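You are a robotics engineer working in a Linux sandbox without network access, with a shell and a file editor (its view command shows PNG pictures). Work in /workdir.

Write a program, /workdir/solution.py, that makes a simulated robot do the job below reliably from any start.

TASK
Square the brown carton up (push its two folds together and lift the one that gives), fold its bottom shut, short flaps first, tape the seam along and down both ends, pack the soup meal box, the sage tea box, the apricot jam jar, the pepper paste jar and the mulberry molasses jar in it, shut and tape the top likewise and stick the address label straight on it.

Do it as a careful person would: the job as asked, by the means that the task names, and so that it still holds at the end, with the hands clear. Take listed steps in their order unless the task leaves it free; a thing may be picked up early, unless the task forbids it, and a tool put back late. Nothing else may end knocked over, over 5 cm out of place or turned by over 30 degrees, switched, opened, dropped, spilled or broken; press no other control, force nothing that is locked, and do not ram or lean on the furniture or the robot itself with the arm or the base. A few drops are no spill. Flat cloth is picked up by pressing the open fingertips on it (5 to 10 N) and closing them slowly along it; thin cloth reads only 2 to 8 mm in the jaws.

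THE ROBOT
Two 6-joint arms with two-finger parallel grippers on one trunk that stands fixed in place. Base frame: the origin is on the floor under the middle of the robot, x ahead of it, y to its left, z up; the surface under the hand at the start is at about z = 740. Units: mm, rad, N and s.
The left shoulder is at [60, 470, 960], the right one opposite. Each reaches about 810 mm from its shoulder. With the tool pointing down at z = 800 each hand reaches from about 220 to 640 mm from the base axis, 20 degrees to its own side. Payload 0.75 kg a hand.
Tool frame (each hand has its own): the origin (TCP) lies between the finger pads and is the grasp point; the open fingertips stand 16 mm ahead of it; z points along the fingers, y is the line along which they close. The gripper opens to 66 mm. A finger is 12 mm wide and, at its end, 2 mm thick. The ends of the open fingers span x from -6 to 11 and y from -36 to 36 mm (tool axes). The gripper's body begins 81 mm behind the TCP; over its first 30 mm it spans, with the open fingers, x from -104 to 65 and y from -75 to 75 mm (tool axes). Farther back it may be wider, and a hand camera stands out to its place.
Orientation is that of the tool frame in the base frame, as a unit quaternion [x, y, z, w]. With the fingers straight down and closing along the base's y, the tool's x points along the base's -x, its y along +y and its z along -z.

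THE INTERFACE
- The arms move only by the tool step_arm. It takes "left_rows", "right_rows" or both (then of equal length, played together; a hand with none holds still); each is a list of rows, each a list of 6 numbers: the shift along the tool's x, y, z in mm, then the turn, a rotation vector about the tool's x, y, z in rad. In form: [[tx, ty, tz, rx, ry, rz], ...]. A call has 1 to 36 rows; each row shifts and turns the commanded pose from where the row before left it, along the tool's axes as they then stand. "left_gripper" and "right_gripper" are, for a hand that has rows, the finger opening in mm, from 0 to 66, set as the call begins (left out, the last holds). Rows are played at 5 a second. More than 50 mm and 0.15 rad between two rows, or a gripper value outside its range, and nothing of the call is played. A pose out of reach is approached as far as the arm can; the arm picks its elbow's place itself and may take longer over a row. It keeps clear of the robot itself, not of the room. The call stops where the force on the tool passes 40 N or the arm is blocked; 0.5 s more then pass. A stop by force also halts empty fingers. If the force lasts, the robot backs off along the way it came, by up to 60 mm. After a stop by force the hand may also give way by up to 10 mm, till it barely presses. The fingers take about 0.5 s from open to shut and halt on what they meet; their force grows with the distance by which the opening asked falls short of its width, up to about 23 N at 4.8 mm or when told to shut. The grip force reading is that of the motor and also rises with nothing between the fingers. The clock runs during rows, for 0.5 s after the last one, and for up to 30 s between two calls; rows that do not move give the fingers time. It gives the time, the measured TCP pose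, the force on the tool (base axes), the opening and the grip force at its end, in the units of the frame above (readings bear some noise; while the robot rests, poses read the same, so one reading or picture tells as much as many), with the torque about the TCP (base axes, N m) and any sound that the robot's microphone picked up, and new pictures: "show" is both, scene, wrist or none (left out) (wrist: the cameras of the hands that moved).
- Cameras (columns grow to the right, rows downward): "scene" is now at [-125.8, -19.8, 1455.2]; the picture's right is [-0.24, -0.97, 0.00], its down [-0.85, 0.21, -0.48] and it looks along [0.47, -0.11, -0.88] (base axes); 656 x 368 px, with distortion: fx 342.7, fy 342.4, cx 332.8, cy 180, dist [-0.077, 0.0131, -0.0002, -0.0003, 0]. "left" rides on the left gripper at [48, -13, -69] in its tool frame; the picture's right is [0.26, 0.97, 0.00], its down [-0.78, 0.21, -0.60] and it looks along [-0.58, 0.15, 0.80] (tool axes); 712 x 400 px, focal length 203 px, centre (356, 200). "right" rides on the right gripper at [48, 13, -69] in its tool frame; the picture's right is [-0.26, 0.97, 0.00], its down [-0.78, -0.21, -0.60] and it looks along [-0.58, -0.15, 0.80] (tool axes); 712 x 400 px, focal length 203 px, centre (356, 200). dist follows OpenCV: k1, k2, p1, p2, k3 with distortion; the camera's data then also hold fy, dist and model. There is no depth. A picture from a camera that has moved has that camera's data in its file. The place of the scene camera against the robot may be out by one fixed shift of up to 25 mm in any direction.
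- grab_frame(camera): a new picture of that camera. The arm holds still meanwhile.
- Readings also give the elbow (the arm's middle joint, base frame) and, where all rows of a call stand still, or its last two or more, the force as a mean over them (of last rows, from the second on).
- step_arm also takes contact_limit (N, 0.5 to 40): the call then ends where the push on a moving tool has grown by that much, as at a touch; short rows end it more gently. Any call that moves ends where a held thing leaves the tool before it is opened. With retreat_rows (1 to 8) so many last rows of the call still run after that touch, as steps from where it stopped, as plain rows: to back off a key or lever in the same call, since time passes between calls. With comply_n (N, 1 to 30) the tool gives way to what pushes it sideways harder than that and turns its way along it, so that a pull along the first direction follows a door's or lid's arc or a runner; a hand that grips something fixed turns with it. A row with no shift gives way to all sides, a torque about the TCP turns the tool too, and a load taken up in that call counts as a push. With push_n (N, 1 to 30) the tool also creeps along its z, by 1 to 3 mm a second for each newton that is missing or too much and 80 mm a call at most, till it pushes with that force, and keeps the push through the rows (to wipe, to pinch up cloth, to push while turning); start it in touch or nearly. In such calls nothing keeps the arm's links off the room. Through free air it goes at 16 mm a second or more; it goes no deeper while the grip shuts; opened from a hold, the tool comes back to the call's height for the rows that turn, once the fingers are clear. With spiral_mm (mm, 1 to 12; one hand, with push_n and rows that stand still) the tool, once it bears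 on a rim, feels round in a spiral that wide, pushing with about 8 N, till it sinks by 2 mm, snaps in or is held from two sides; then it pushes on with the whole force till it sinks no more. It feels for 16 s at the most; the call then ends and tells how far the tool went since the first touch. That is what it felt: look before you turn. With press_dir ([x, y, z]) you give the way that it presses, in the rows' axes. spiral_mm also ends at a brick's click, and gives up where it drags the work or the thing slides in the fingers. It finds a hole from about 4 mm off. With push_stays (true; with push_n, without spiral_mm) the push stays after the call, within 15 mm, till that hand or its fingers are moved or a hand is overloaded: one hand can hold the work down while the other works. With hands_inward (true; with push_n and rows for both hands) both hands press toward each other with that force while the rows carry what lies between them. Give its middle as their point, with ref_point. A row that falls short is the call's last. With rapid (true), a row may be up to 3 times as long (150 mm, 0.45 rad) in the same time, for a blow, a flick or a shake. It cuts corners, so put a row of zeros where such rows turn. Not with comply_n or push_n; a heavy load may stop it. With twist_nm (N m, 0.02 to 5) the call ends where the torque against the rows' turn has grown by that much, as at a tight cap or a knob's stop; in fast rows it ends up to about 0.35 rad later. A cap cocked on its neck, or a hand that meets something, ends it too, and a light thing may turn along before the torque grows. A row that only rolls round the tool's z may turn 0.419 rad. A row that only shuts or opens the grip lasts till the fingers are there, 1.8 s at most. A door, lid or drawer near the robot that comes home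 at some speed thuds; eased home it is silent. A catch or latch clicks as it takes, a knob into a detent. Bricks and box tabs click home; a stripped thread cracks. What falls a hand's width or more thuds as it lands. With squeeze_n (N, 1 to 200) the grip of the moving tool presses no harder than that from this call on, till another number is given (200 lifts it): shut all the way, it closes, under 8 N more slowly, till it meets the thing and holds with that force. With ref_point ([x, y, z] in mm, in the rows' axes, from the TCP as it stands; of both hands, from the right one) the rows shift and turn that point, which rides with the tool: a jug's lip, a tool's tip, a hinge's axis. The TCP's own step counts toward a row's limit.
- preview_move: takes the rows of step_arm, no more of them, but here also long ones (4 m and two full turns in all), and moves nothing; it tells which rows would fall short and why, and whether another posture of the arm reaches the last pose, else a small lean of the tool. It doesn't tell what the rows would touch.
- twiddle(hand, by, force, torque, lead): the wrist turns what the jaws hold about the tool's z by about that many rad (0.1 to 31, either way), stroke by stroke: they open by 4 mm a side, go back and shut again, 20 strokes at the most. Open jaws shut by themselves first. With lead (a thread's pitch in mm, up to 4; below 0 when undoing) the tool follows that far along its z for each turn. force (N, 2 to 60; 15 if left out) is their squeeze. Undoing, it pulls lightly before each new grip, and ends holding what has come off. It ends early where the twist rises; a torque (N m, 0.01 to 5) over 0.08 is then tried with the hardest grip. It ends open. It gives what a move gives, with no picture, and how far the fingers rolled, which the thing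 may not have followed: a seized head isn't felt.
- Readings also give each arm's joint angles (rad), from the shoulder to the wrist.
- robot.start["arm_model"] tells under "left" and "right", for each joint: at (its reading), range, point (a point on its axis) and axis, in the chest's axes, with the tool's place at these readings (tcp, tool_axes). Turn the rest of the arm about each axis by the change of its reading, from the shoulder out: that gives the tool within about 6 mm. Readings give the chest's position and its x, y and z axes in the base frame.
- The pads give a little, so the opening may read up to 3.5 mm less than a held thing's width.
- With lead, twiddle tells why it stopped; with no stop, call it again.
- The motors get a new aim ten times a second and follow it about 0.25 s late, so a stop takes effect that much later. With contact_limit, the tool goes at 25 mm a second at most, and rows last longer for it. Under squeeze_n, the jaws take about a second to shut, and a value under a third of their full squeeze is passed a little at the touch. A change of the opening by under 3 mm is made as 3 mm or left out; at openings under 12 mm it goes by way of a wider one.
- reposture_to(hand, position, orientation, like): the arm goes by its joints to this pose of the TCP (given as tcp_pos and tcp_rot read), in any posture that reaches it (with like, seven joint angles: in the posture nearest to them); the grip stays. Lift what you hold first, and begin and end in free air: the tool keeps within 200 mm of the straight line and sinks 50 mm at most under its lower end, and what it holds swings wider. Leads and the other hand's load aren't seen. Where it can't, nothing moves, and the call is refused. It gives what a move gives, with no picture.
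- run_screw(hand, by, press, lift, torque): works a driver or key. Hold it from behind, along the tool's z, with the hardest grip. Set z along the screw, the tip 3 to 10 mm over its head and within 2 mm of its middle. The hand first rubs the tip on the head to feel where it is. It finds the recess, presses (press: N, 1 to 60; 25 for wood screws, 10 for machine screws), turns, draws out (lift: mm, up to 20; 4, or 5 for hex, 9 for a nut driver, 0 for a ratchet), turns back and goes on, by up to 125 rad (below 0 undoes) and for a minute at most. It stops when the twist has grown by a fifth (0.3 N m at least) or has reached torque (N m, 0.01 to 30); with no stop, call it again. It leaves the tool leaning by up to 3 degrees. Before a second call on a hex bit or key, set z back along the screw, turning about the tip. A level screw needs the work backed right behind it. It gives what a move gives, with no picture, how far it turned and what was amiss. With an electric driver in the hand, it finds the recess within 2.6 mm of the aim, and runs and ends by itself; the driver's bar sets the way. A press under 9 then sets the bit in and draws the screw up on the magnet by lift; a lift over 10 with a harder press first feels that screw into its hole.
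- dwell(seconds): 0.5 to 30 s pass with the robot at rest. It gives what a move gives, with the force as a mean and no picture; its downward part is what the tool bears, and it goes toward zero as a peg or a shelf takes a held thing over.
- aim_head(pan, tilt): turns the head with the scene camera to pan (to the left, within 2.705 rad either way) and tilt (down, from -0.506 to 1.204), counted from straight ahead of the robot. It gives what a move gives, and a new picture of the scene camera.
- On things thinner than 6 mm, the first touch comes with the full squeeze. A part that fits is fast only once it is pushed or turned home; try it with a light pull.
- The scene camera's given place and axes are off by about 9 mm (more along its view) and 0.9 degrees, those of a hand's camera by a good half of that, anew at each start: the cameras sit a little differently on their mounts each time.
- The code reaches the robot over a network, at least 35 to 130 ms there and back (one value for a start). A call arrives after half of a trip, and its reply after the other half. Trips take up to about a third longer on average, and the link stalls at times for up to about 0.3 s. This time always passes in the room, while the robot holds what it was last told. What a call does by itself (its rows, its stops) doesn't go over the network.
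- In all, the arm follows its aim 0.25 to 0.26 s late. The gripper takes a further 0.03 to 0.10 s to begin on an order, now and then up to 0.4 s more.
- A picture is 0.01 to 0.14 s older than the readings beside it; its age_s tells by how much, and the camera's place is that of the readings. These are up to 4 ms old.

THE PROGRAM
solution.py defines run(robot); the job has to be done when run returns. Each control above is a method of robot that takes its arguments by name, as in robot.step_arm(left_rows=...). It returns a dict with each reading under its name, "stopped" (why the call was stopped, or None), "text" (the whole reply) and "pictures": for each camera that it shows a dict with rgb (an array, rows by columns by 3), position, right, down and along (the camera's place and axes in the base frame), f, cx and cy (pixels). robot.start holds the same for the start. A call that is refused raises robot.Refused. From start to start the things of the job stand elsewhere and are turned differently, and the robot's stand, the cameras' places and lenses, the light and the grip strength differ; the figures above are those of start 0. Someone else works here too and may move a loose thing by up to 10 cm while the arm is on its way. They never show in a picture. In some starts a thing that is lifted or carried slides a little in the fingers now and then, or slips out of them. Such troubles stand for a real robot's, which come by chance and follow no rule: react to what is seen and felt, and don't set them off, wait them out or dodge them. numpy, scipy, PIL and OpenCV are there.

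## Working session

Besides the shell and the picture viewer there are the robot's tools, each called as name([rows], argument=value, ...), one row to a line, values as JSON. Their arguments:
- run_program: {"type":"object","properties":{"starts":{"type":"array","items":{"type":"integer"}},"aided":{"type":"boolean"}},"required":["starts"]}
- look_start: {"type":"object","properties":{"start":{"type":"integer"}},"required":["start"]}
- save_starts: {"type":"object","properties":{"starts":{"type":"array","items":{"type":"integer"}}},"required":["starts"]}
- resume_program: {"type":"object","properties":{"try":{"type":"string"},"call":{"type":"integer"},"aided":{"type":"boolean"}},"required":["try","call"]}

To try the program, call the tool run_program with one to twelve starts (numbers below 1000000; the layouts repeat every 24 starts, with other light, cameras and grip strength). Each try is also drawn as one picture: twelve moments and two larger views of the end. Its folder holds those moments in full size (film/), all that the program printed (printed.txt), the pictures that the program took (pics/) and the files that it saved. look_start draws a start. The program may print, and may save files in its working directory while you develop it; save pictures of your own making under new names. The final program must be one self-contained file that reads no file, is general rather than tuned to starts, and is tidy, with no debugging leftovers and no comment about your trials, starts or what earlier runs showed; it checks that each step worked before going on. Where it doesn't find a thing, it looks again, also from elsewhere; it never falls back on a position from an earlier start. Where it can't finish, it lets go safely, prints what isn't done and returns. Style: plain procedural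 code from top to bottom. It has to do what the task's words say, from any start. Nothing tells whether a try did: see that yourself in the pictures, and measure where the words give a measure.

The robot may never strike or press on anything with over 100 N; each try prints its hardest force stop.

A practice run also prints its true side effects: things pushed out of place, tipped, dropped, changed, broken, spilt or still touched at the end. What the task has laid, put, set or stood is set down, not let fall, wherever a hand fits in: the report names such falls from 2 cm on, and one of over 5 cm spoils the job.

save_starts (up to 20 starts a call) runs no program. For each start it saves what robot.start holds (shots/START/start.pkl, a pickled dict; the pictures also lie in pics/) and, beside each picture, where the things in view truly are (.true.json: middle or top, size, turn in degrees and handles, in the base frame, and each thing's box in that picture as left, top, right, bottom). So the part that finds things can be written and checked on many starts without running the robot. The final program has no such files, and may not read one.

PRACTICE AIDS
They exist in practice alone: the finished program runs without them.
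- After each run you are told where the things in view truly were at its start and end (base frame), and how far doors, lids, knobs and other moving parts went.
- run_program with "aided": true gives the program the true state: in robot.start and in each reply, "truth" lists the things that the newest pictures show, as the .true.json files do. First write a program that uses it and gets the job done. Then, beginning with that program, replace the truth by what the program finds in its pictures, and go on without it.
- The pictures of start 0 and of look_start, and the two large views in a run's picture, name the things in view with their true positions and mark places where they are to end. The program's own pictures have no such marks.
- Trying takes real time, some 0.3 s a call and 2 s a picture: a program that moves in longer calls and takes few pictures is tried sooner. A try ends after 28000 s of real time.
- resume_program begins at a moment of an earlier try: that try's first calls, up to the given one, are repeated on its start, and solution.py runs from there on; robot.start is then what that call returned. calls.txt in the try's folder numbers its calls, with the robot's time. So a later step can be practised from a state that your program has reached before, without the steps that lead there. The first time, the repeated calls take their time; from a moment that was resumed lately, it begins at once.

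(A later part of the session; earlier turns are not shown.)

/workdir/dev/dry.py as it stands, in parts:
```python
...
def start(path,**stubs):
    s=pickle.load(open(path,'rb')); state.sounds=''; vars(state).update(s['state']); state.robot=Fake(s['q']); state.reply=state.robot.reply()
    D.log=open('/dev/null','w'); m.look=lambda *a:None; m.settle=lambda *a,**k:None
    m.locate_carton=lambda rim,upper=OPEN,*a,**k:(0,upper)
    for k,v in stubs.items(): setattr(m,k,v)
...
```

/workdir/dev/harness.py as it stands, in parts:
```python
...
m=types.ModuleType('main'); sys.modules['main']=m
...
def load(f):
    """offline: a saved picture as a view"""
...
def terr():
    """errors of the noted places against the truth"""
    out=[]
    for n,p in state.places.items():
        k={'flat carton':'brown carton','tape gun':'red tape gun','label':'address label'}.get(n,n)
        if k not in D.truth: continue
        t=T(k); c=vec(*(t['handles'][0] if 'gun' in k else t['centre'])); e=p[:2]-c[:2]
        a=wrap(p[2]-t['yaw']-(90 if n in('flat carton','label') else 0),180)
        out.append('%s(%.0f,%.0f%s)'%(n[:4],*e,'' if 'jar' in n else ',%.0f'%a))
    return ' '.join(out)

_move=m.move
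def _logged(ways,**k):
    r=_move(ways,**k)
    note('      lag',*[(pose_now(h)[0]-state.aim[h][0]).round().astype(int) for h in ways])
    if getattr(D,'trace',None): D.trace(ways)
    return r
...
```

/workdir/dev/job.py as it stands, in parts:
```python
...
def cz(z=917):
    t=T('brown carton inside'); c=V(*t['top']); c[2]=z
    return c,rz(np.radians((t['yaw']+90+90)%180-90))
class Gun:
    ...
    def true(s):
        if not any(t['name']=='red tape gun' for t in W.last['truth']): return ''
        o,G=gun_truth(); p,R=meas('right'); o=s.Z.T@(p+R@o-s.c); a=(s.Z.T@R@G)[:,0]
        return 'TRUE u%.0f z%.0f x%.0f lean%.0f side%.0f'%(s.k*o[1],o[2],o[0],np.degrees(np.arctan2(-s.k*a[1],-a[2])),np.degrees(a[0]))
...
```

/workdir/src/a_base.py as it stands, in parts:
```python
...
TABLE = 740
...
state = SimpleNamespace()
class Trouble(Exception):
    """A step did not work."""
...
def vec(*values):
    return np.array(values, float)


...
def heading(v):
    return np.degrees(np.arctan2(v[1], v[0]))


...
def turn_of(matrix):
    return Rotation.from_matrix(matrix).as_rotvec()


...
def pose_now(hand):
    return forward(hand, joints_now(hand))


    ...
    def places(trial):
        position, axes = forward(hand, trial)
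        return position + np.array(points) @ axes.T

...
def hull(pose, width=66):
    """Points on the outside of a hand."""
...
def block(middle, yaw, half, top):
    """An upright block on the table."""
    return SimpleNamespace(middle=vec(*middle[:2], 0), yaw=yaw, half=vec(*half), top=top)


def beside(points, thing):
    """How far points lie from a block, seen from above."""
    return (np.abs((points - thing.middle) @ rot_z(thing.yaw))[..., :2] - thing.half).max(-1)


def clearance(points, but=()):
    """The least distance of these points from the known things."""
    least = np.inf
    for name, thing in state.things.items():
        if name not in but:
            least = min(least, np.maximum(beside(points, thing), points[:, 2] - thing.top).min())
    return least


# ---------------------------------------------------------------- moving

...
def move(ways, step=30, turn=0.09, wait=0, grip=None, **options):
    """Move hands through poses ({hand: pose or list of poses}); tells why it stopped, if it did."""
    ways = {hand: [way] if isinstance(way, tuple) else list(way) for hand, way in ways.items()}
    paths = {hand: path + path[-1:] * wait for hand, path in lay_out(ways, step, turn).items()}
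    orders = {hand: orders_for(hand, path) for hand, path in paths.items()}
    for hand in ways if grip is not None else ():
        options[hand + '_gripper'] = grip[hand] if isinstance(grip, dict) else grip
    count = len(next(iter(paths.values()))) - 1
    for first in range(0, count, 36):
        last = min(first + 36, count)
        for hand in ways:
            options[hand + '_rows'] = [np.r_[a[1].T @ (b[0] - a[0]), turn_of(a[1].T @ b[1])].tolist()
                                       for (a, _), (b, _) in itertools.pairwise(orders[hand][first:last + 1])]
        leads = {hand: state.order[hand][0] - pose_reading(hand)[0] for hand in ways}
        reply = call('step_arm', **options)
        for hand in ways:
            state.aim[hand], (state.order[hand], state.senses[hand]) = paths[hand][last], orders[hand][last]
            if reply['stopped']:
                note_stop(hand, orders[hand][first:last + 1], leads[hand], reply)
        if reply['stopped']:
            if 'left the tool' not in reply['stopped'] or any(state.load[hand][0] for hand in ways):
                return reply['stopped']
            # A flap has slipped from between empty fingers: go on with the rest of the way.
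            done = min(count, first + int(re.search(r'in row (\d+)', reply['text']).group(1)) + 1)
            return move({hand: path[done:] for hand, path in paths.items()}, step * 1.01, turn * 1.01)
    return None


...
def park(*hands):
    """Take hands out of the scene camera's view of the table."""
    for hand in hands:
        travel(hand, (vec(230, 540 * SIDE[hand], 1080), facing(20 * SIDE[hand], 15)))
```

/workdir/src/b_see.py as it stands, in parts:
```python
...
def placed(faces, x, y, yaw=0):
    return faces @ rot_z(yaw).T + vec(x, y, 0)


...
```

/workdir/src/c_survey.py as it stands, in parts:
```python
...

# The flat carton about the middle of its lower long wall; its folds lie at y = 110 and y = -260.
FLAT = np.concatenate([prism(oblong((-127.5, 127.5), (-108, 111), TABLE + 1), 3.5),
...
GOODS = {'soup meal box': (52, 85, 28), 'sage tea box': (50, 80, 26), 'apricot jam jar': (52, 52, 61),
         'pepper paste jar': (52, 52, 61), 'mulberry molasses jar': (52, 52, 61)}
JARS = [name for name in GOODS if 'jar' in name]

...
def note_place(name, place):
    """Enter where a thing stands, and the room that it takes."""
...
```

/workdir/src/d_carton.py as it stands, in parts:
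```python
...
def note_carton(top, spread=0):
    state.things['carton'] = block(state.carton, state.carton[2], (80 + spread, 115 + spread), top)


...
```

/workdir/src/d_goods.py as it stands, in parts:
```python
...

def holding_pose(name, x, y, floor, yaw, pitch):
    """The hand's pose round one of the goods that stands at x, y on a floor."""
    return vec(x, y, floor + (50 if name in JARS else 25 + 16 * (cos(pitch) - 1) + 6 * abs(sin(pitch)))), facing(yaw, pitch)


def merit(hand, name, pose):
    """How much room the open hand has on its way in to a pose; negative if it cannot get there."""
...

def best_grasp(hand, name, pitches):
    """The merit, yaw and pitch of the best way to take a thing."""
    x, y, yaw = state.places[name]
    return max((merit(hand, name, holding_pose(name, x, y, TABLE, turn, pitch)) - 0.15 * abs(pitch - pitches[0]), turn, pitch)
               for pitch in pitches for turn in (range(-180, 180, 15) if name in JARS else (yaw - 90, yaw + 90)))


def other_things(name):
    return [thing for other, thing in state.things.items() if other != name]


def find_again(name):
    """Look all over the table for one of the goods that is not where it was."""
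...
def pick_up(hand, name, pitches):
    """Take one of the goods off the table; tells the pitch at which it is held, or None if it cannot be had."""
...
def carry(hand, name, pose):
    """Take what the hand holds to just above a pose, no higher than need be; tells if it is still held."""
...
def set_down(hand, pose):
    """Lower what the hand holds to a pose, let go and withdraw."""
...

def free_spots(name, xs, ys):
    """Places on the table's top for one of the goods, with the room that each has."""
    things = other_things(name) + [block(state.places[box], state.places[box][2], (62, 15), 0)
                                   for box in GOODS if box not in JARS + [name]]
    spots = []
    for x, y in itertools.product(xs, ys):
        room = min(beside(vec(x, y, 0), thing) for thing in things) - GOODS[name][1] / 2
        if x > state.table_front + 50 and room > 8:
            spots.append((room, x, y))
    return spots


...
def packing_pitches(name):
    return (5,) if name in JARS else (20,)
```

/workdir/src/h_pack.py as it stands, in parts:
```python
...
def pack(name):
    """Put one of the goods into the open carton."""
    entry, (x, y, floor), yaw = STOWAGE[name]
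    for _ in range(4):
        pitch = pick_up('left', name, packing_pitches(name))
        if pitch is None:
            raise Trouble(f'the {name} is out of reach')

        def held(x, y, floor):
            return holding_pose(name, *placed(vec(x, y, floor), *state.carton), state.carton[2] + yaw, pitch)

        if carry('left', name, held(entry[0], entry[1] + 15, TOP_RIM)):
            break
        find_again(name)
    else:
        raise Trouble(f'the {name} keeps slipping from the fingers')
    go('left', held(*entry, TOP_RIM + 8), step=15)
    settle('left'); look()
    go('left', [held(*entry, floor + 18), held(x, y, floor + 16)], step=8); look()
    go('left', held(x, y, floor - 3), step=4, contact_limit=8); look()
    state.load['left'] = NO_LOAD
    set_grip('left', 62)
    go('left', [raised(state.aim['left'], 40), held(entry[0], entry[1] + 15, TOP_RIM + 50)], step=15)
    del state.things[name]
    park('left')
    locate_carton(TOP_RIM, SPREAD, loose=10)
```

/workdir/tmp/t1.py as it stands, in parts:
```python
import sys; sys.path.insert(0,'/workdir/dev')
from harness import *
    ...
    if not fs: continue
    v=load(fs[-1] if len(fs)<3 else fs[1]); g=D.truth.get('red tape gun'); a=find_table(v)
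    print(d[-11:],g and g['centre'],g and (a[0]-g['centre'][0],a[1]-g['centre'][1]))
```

```bash
cd /workdir; python3 - <<'E'
s=open('src/d_goods.py').read()
old=s[s.index("def free_spots"):]
new='''def parking_place(hand, name, pitch, xs, ys):
    """x, y and the hand's yaw at a place, far left if it can be, where one of the goods is easy to put and to take."""
    things = other_things(name) + [block(state.places[box], state.places[box][2], (62, 15), 0)
                                   for box in BOXES if box != name and box in state.things]
    width, length, _ = GOODS[name]
    ring = np.array([(x * length / 2, y * width / 2, 0) for x in (-1, -0.5, 0, 0.5, 1) for y in (-1, 0, 1)])
    best = -5, *state.places[name][:2], heading(pose_now(hand)[1][:, 1]) - 90
    for x, y in sorted(itertools.product(xs, ys), key=lambda spot: -SIDE[hand] * spot[1] - 0.3 * spot[0]):
        for yaw in (-90, -60, -30, 0, -120, 30, -150, 60, 180, 90) if x > state.table_front + 55 else ():
            if min(beside(placed(ring, x, y, yaw), thing).min() for thing in things) > 14:
                best = max(best, (min(merit(hand, name, holding_pose(name, x, y, TABLE, yaw, lean))
                                      for lean in (pitch, packing_pitch(name))), x, y, yaw))
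        if best[0] > 13:
            break
    return best[1:]


def shift_good(hand, name):
    """Move one of the goods out of the way: the left hand to the left, the right hand to where the left can take it."""
    pitch = pick_up(hand, name, (0, 10, 20, 30, 40, -10, -20))
    if pitch is not None:
        area = ((range(260, 581, 20), np.arange(state.table_left - 62, 212, -15)) if hand == 'left'
                else (range(280, 461, 20), range(-40, 101, 20)))
        x, y, yaw = parking_place(hand, name, pitch, *area)
        pose = holding_pose(name, x, y, TABLE, yaw, pitch)
        if carry(hand, name, pose):
            set_down(hand, pose)
            note_place(name, (x, y, yaw + 90))
        else:
            find_again(name)


def shift_any(names):
    """Move whichever of these goods is easiest to get at."""
    worth, name = max((best_grasp('left', name, (0, 10, 20, 30, 40))[0], name) for name in names)
    if worth > -3:
        shift_good('left', name)
    else:
        park('left')
        shift_good('right', name)
        park('right')


def nearest_goods(name):
    """One of the goods and its nearest neighbour on the table."""
    return sorted((other for other in GOODS if other in state.things),
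                  key=lambda other: np.linalg.norm((state.places[other] - state.places[name])[:2]))[:2]


def clear_goods():
    """Move the goods out of the way of the work on the carton, to where the left hand can take them."""
    for _ in range(12):
        astray = [name for name in GOODS if state.places[name][1] < 208]
        hemmed = [name for name in BOXES if best_grasp('left', name, [packing_pitch(name)])[0] < 0]
        if not astray + hemmed:
            break
        shift_any(astray or nearest_goods(hemmed[0]))
    if astray:
        raise Trouble('the goods cannot be moved out of the way')
    park('left')


def packing_pitch(name):
    return 5 if name in JARS else 20
'''
s=s.replace(old,new)
open('src/d_goods.py','w').write(s)
s=open('src/c_survey.py').read()
s=s.replace("JARS = [name for name in GOODS if 'jar' in name]","BOXES, JARS = list(GOODS)[:2], list(GOODS)[2:]")
open('src/c_survey.py','w').write(s)
s=open('src/h_pack.py').read()
s=s.replace("packing_pitches(name))","[packing_pitch(name)])")
open('src/h_pack.py','w').write(s)
E
cat > tmp/d4.py <<'E'
import sys; sys.path.insert(0,'/workdir/dev')
from dry import *
import random
def setup(L,gun):
    start('/workdir/runs/118_start2/st/0049.pkl',find_good=lambda v,name,*a,**k:state.places[name],is_holding=lambda *a:True,print=lambda *a:None)
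    for n in list(state.things):
        if n not in('stand',): del state.things[n]
    state.table_front,state.table_left=gun[0]-205,gun[1]+1008
    state.things['leaflet']=block((gun[0]+330,gun[1]+250),0,(70,215),970)
    for n,p in L.items(): note_place(n,p)
def trial(L,gun,tag):
    setup(L,gun); moves=[]
    sg=shift_good
    def rec(h,n): sg(h,n); moves.append(h[0]+':'+n[:3])
    m.shift_good=rec
    try:
        t=time.time(); clear_goods(); left=[]
        state.carton=vec(350,-22,0); del state.things['flat carton']; note_carton(TOP_RIM+50,60)
        res=[]
        for k in range(5):
            n=BOXES[k] if k<2 else max((j for j in JARS if j in state.things),key=lambda j:best_grasp('left',j,[5])[0])
            res.append(round(best_grasp('left',n,[packing_pitch(n)])[0])); del state.things[n]
        if min(res)<0 or tag<100 or len(moves)>6: print(tag,moves,res,'%.0fs'%(time.time()-t))
    except Exception as e: print(tag,'FAIL',repr(e),moves,{n[:3]:p.round().tolist() for n,p in L.items()},[(x.name,x.lineno) for x in traceback.extract_tb(e.__traceback__)][1:])
    m.shift_good=sg
lay={}
for k in range(12):
    Tr={}
    for f in glob.glob('/workdir/shots/%d/pics/*.true.json'%k):
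        d=json.load(open(f)); Tr.update({t['name']:t for t in (d if isinstance(d,list) else d['things'])})
    for f in glob.glob('/workdir/runs/07[567]_start%d/im/*.pkl'%k): Tr.update(pickle.load(open(f,'rb'))['known'])
    if 'red tape gun' not in Tr: 
        print(k,'no gun'); continue
    L={n:vec(*Tr[n]['centre'][:2],Tr[n]['yaw']*(n in BOXES)) for n in GOODS}
    t=Tr['address label']; L['label']=vec(*t['centre'][:2],t['yaw']+90)
    t=Tr['brown carton inside']; y=t['yaw']+90; L['flat carton']=vec(*(vec(*t['top'][:2])+45*vec(cos(y),sin(y))),y)
    lay[k]=L,Tr['red tape gun']['centre']
    if len(sys.argv)<2: trial(*lay[k],k)
if len(sys.argv)>1:
  random.seed(1)
  for k in range(100,100+int(sys.argv[1])):
    L0,gun=random.choice(list(lay.values())); L={n:L0[n] for n in('label','flat carton')}; setup(L,gun)
    for n in GOODS:
        while True:
            p=vec(random.uniform(max(265,gun[0]-160),570),random.uniform(-30,320),random.uniform(-90,90)*(n in BOXES))
            if min(beside(vec(*p[:2],0),t) for t in state.things.values())>(48 if n in JARS else 62): break
        L[n]=p; note_place(n,p)
    trial(L,gun,k)
E
python3 tmp/d4.py
```

```text
0 ['l:mul', 'l:apr', 'l:sag', 'l:pep', 'r:sou', 'l:sou'] [19, 20, 22, 21, 22] 2s
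1 FAIL AssertionError(('row too long', [-33.02584283362728, -0.4057126251037908, -38.320594579204524, 0.012308920258142023, -0.04693109006575678, -0.010460071248086532])) ['l:sou', 'l:sag'] {'sou': [389.0, 46.0, 100.0], 'sag': [405.0, 160.0, -90.0], 'apr': [375.0, 254.0, 0.0], 'pep': [564.0, -27.0, -0.0], 'mul': [284.0, 251.0, -0.0], 'lab': [520.0, 85.0, 0.0], 'fla': [395.0, -125.0, 0.0]} [('clear_goods', 159), ('shift_any', 142), ('rec', 14), ('shift_good', 128), ('carry', 87), ('go', 318), ('_logged', 112), ('move', 291), ('call', 246), ('step_arm', 26)]
2 ['l:apr', 'l:sou', 'l:sag'] [22, 19, 22, 22, 22] 1s
3 ['l:apr', 'l:sag', 'l:pep'] [17, 11, 22, 22, 22] 1s
4 ['l:pep', 'l:apr', 'l:sou'] [21, 20, 22, 22, 22] 1s
5 no gun
6 ['l:pep', 'l:apr', 'l:sou'] [17, -18, 22, 22, -6] 1s
7 ['l:mul', 'l:sag', 'l:pep', 'l:apr', 'l:sou'] [5, 11, 22, 21, 22] 2s
8 no gun
9 ['l:apr', 'l:sou', 'l:pep'] [11, -20, 22, 22, 13] 1s
10 ['l:apr', 'l:pep', 'l:sag', 'l:sou'] [20, 20, 22, 22, 22] 1s
11 ['l:mul', 'l:sag', 'l:sou'] [19, 22, 22, 22, 22] 1s
```

```bash
cd /workdir; python3 - <<'E'
s=open('src/a_base.py').read()
old=s[s.index("def clearance("):s.index("# ---------------------------------------------------------------- moving")]
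s=s.replace(old,'''def gap(points, thing):
    return np.maximum(beside(points, thing), points[:, 2] - thing.top).min()


def clearance(points, but=()):
    """The least distance of these points from the known things."""
    return min(gap(points, thing) for name, thing in state.things.items() if name not in but)


''')
old=s[s.index("    for hand in ways if grip is not None else ():"):s.index("        leads = {hand")]
s=s.replace(old,'''    rows = {hand: np.array([np.r_[a[1].T @ (b[0] - a[0]), turn_of(a[1].T @ b[1])]
                            for (a, _), (b, _) in itertools.pairwise(orders[hand])]) for hand in ways}
    if (np.linalg.norm(np.vstack(list(rows.values())).reshape(-1, 2, 3), axis=2) > (49, 0.148)).any():
        if step < 2:
            raise Trouble('a way leads through a kink of the arm')
        return move(ways, step / 2, turn / 2, wait, grip, **options)
    for hand in ways if grip is not None else ():
        options[hand + '_gripper'] = grip
    count = len(next(iter(paths.values()))) - 1
    for first in range(0, count, 36):
        last = min(first + 36, count)
        options.update({hand + '_rows': rows[hand][first:last].tolist() for hand in ways})
''')
open('src/a_base.py','w').write(s)

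s=open('src/d_goods.py').read()
s=s.replace('''def holding_pose(''','''PACKING_ROOM = block((350, -22), 0, (140, 175), TABLE + 150)  # what the open carton takes up while it is packed


def holding_pose(''',1)
old=s[s.index("def best_grasp("):s.index("def other_things")]
s=s.replace(old,'''def grasp_yaws(name):
    return range(-180, 180, 15) if name in JARS else state.places[name][2] + vec(-90, 90)


def best_grasp(hand, name, pitches):
    """The merit, yaw and pitch of the best way to take a thing."""
    return max((merit(hand, name, holding_pose(name, *state.places[name][:2], TABLE, yaw, pitch)) - 0.15 * abs(pitch - pitches[0]),
                yaw, pitch) for pitch in pitches for yaw in grasp_yaws(name))


def packing_pitch(name):
    return 5 if name in JARS else 20


def packing_merit(name, x, y, yaw):
    """The merit of taking one of the goods from a place when the open carton stands ready for it."""
    pose = holding_pose(name, x, y, TABLE, yaw, packing_pitch(name))
    return min(merit('left', name, pose), gap(hull(pose), PACKING_ROOM))


''')
s=s.replace('''

def packing_pitch(name):
    return 5 if name in JARS else 20
''','',1) if False else s
s=s[:s.rindex("\n\ndef packing_pitch(name):")]
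s=s.replace('''                best = max(best, (min(merit(hand, name, holding_pose(name, x, y, TABLE, yaw, lean))
                                      for lean in (pitch, packing_pitch(name))), x, y, yaw))
''','''                pose = holding_pose(name, x, y, TABLE, yaw, pitch)
                later = packing_merit(name, x, y, yaw) if hand == 'left' else merit('left', name, pose) + 10
                best = max(best, (min(merit(hand, name, pose), max(later, 0)), x, y, yaw))
''')
s=s.replace('''[name for name in BOXES if best_grasp('left', name, [packing_pitch(name)])[0] < 0]''','''[name for name in GOODS if max(packing_merit(name, *state.places[name][:2], yaw) for yaw in grasp_yaws(name)) < 2]''')
s=s.replace('''        shift_any(astray or nearest_goods(hemmed[0]))''','''        shift_any(astray or hemmed_in(hemmed[0]))''')
old=s[s.index("def nearest_goods("):s.index("def clear_goods")]
s=s.replace(old,'''def hemmed_in(name):
    """One of the goods that is hard to take or, if it cannot be moved itself, its two nearest neighbours."""
    if best_grasp('left', name, PITCHES)[0] > -3:
        return [name]
    return sorted((other for other in GOODS if other in state.things),
                  key=lambda other: np.linalg.norm((state.places[other] - state.places[name])[:2]))[1:3] or [name]


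''')
s=s.replace("(0, 10, 20, 30, 40, -10, -20)","PITCHES").replace("(0, 10, 20, 30, 40)","PITCHES")
s=s.replace("PACKING_ROOM = ","PITCHES = 0, 10, 20, 30, 40, -10, -20\nPACKING_ROOM = ")
open('src/d_goods.py','w').write(s)
E
sed -i 's/if min(res)<0 or tag<100 or len(moves)>6/if min(res)<0 or len(moves)>7/' tmp/d4.py; python3 tmp/d4.py; timeout 500 python3 tmp/d4.py 80 | cut -c1-420
```

```text
1 FAIL TypeError('_logged() takes 1 positional argument but 5 were given') ['l:sou', 'l:sag'] {'sou': [389.0, 46.0, 100.0], 'sag': [405.0, 160.0, -90.0], 'apr': [375.0, 254.0, 0.0], 'pep': [564.0, -27.0, -0.0], 'mul': [284.0, 251.0, -0.0], 'lab': [520.0, 85.0, 0.0], 'fla': [395.0, -125.0, 0.0]} [('clear_goods', 179), ('shift_any', 160), ('rec', 14), ('shift_good', 146), ('carry', 104), ('go', 322), ('_logged', 112), ('move', 287)]
5 no gun
8 no gun
5 no gun
8 no gun
100 FAIL TypeError('_logged() takes 1 positional argument but 5 were given') ['l:apr', 'l:sag'] {'lab': [646.0, 110.0, 28.0], 'fla': [462.0, -178.0, 29.0], 'sou': [477.0, 251.0, -79.0], 'sag': [436.0, 43.0, -2.0], 'apr': [527.0, 177.0, -0.0], 'pep': [356.0, 278.0, 0.0], 'mul': [551.0, 36.0, -0.0]} [('clear_goods', 179), ('shift_any', 157), ('rec', 14), ('shift_good', 146), ('carry', 104), ('go', 322), ('_logged', 112
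110 FAIL TypeError('_logged() takes 1 positional argument but 5 were given') ['l:apr', 'l:sou'] {'lab': [646.0, 110.0, 28.0], 'fla': [462.0, -178.0, 29.0], 'sou': [451.0, 204.0, -54.0], 'sag': [369.0, 316.0, -45.0], 'apr': [440.0, 65.0, -0.0], 'pep': [551.0, 249.0, -0.0], 'mul': [556.0, 22.0, 0.0]} [('clear_goods', 179), ('shift_any', 157), ('rec', 14), ('shift_good', 146), ('carry', 104), ('go', 322), ('_logged', 11
119 FAIL TypeError('_logged() takes 1 positional argument but 5 were given') ['l:apr', 'l:sag'] {'lab': [614.0, 46.0, 21.0], 'fla': [434.0, -204.0, -21.0], 'sou': [517.0, 257.0, -46.0], 'sag': [399.0, 26.0, 50.0], 'apr': [396.0, 200.0, 0.0], 'pep': [509.0, -11.0, -0.0], 'mul': [345.0, 310.0, 0.0]} [('clear_goods', 179), ('shift_any', 157), ('rec', 14), ('shift_good', 146), ('carry', 104), ('go', 322), ('_logged', 112
120 FAIL TypeError('_logged() takes 1 positional argument but 5 were given') ['l:mul'] {'lab': [520.0, 62.0, -22.0], 'fla': [345.0, -172.0, 28.0], 'sou': [271.0, 109.0, 24.0], 'sag': [490.0, 289.0, 7.0], 'apr': [565.0, 288.0, 0.0], 'pep': [369.0, 54.0, 0.0], 'mul': [392.0, 178.0, 0.0]} [('clear_goods', 179), ('shift_any', 157), ('rec', 14), ('shift_good', 146), ('carry', 104), ('go', 322), ('_logged', 112), ('move', 
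121 FAIL TypeError('_logged() takes 1 positional argument but 5 were given') ['l:apr', 'l:sou'] {'lab': [614.0, 46.0, 21.0], 'fla': [434.0, -204.0, -21.0], 'sou': [509.0, 193.0, 89.0], 'sag': [378.0, 295.0, -43.0], 'apr': [378.0, 31.0, 0.0], 'pep': [454.0, -25.0, 0.0], 'mul': [494.0, 54.0, -0.0]} [('clear_goods', 179), ('shift_any', 157), ('rec', 14), ('shift_good', 146), ('carry', 104), ('go', 322), ('_logged', 112)
122 FAIL TypeError('_logged() takes 1 positional argument but 5 were given') ['l:mul'] {'lab': [570.0, 135.0, 0.0], 'fla': [445.0, -75.0, 0.0], 'sou': [325.0, 245.0, -80.0], 'sag': [438.0, 269.0, 84.0], 'apr': [453.0, 129.0, -0.0], 'pep': [550.0, 288.0, -0.0], 'mul': [355.0, 148.0, 0.0]} [('clear_goods', 179), ('shift_any', 157), ('rec', 14), ('shift_good', 146), ('carry', 104), ('go', 322), ('_logged', 112), ('move'
123 FAIL TypeError('_logged() takes 1 positional argument but 5 were given') ['l:apr'] {'lab': [595.0, 72.0, 29.0], 'fla': [475.0, -195.0, -31.0], 'sou': [366.0, 201.0, 15.0], 'sag': [505.0, 315.0, -29.0], 'apr': [318.0, -15.0, 0.0], 'pep': [534.0, 168.0, -0.0], 'mul': [384.0, 64.0, -0.0]} [('clear_goods', 179), ('shift_any', 157), ('rec', 14), ('shift_good', 146), ('carry', 104), ('go', 322), ('_logged', 112), ('mov
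134 ['l:mul', 'l:pep', 'l:sou'] [21, -3, 22, 22, 22] 2s
144 FAIL TypeError('_logged() takes 1 positional argument but 5 were given') ['l:mul', 'l:pep'] {'lab': [595.0, 72.0, 29.0], 'fla': [475.0, -195.0, -31.0], 'sou': [325.0, 255.0, -73.0], 'sag': [528.0, 289.0, 86.0], 'apr': [519.0, -13.0, -0.0], 'pep': [329.0, 121.0, 0.0], 'mul': [334.0, -11.0, -0.0]} [('clear_goods', 179), ('shift_any', 157), ('rec', 14), ('shift_good', 146), ('carry', 104), ('go', 322), ('_logged', 1
146 ['l:mul', 'l:sou', 'l:pep', 'l:pep', 'l:pep', 'l:pep', 'l:pep', 'l:pep', 'l:pep', 'l:pep', 'l:pep', 'l:pep'] [11, -9, 22, 22, 22] 7s
147 ['l:pep', 'l:mul', 'l:apr'] [11, -3, 22, 22, 22] 2s
153 FAIL TypeError('_logged() takes 1 positional argument but 5 were given') [] {'lab': [530.0, -17.0, -7.0], 'fla': [406.0, -257.0, -3.0], 'sou': [339.0, 7.0, 1.0], 'sag': [490.0, 301.0, 78.0], 'apr': [270.0, 144.0, -0.0], 'pep': [433.0, 119.0, 0.0], 'mul': [423.0, -27.0, 0.0]} [('clear_goods', 179), ('shift_any', 157), ('rec', 14), ('shift_good', 146), ('carry', 104), ('go', 322), ('_logged', 112), ('move', 287)]
155 FAIL TypeError('_logged() takes 1 positional argument but 5 were given') ['l:pep'] {'lab': [614.0, 46.0, 21.0], 'fla': [434.0, -204.0, -21.0], 'sou': [559.0, 218.0, 18.0], 'sag': [390.0, 220.0, -42.0], 'apr': [462.0, 286.0, -0.0], 'pep': [314.0, 9.0, 0.0], 'mul': [455.0, -26.0, 0.0]} [('clear_goods', 179), ('shift_any', 157), ('rec', 14), ('shift_good', 146), ('carry', 104), ('go', 322), ('_logged', 112), ('move'
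160 FAIL TypeError('_logged() takes 1 positional argument but 5 were given') ['l:mul', 'l:pep'] {'lab': [595.0, 72.0, 29.0], 'fla': [475.0, -195.0, -31.0], 'sou': [385.0, 255.0, 29.0], 'sag': [484.0, 261.0, 17.0], 'apr': [562.0, 180.0, -0.0], 'pep': [368.0, 39.0, -0.0], 'mul': [378.0, 142.0, 0.0]} [('clear_goods', 179), ('shift_any', 157), ('rec', 14), ('shift_good', 146), ('carry', 104), ('go', 322), ('_logged', 112
161 FAIL TypeError('_logged() takes 1 positional argument but 5 were given') ['l:mul', 'l:sag'] {'lab': [530.0, -17.0, -7.0], 'fla': [406.0, -257.0, -3.0], 'sou': [490.0, 174.0, 11.0], 'sag': [343.0, 80.0, 43.0], 'apr': [421.0, 20.0, -0.0], 'pep': [390.0, 271.0, 0.0], 'mul': [308.0, -11.0, -0.0]} [('clear_goods', 179), ('shift_any', 157), ('rec', 14), ('shift_good', 146), ('carry', 104), ('go', 322), ('_logged', 112)
171 FAIL TypeError('_logged() takes 1 positional argument but 5 were given') [] {'lab': [520.0, -15.0, 0.0], 'fla': [395.0, -225.0, 0.0], 'sou': [463.0, 190.0, 67.0], 'sag': [357.0, 256.0, 12.0], 'apr': [413.0, 99.0, 0.0], 'pep': [567.0, 177.0, 0.0], 'mul': [331.0, 48.0, 0.0]} [('clear_goods', 179), ('shift_any', 157), ('rec', 14), ('shift_good', 146), ('carry', 104), ('go', 322), ('_logged', 112), ('move', 287)]
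172 FAIL TypeError('_logged() takes 1 positional argument but 5 were given') ['l:apr'] {'lab': [614.0, 46.0, 21.0], 'fla': [434.0, -204.0, -21.0], 'sou': [562.0, 165.0, 82.0], 'sag': [326.0, 242.0, 64.0], 'apr': [384.0, 58.0, 0.0], 'pep': [486.0, 273.0, -0.0], 'mul': [459.0, -29.0, 0.0]} [('clear_goods', 179), ('shift_any', 157), ('rec', 14), ('shift_good', 146), ('carry', 104), ('go', 322), ('_logged', 112), ('move'
173 FAIL TypeError('_logged() takes 1 positional argument but 5 were given') ['l:pep'] {'lab': [520.0, 85.0, 0.0], 'fla': [395.0, -125.0, 0.0], 'sou': [375.0, 298.0, 48.0], 'sag': [353.0, 92.0, -46.0], 'apr': [480.0, 226.0, -0.0], 'pep': [297.0, 193.0, 0.0], 'mul': [407.0, 42.0, -0.0]} [('clear_goods', 179), ('shift_any', 157), ('rec', 14), ('shift_good', 146), ('carry', 104), ('go', 322), ('_logged', 112), ('move', 
```

```bash
cd /workdir; sed -i 's/def _logged(ways,\*\*k):/def _logged(ways,*a,**k):/; s/r=_move(ways,\*\*k)/r=_move(ways,*a,**k)/' dev/harness.py; python3 tmp/d4.py | grep -v gun; timeout 500 python3 tmp/d4.py 100 | grep -v gun | cut -c1-300 | head -12
```

```text
134 ['l:mul', 'l:pep', 'l:sou'] [21, -3, 22, 22, 22] 2s
146 ['l:mul', 'l:sou', 'l:pep', 'l:pep', 'l:pep', 'l:pep', 'l:pep', 'l:pep', 'l:pep', 'l:pep', 'l:pep', 'l:pep'] [11, -9, 22, 22, 22] 10s
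147 ['l:pep', 'l:mul', 'l:apr'] [11, -3, 22, 22, 22] 2s
199 FAIL Trouble('the goods cannot be moved out of the way') ['l:sou', 'r:sag', 'r:sag', 'r:sag', 'r:sag', 'r:sag', 'r:sag', 'r:sag', 'r:sag', 'r:sag', 'r:sag', 'r:sag'] {'lab': [520.0, 85.0, 0.0], 'fla': [395.0, -125.0, 0.0], 'sou': [378.0, 157.0, 49.0], 'sag': [501.0, 207.0, -40.0], 'apr': [267.0,
```

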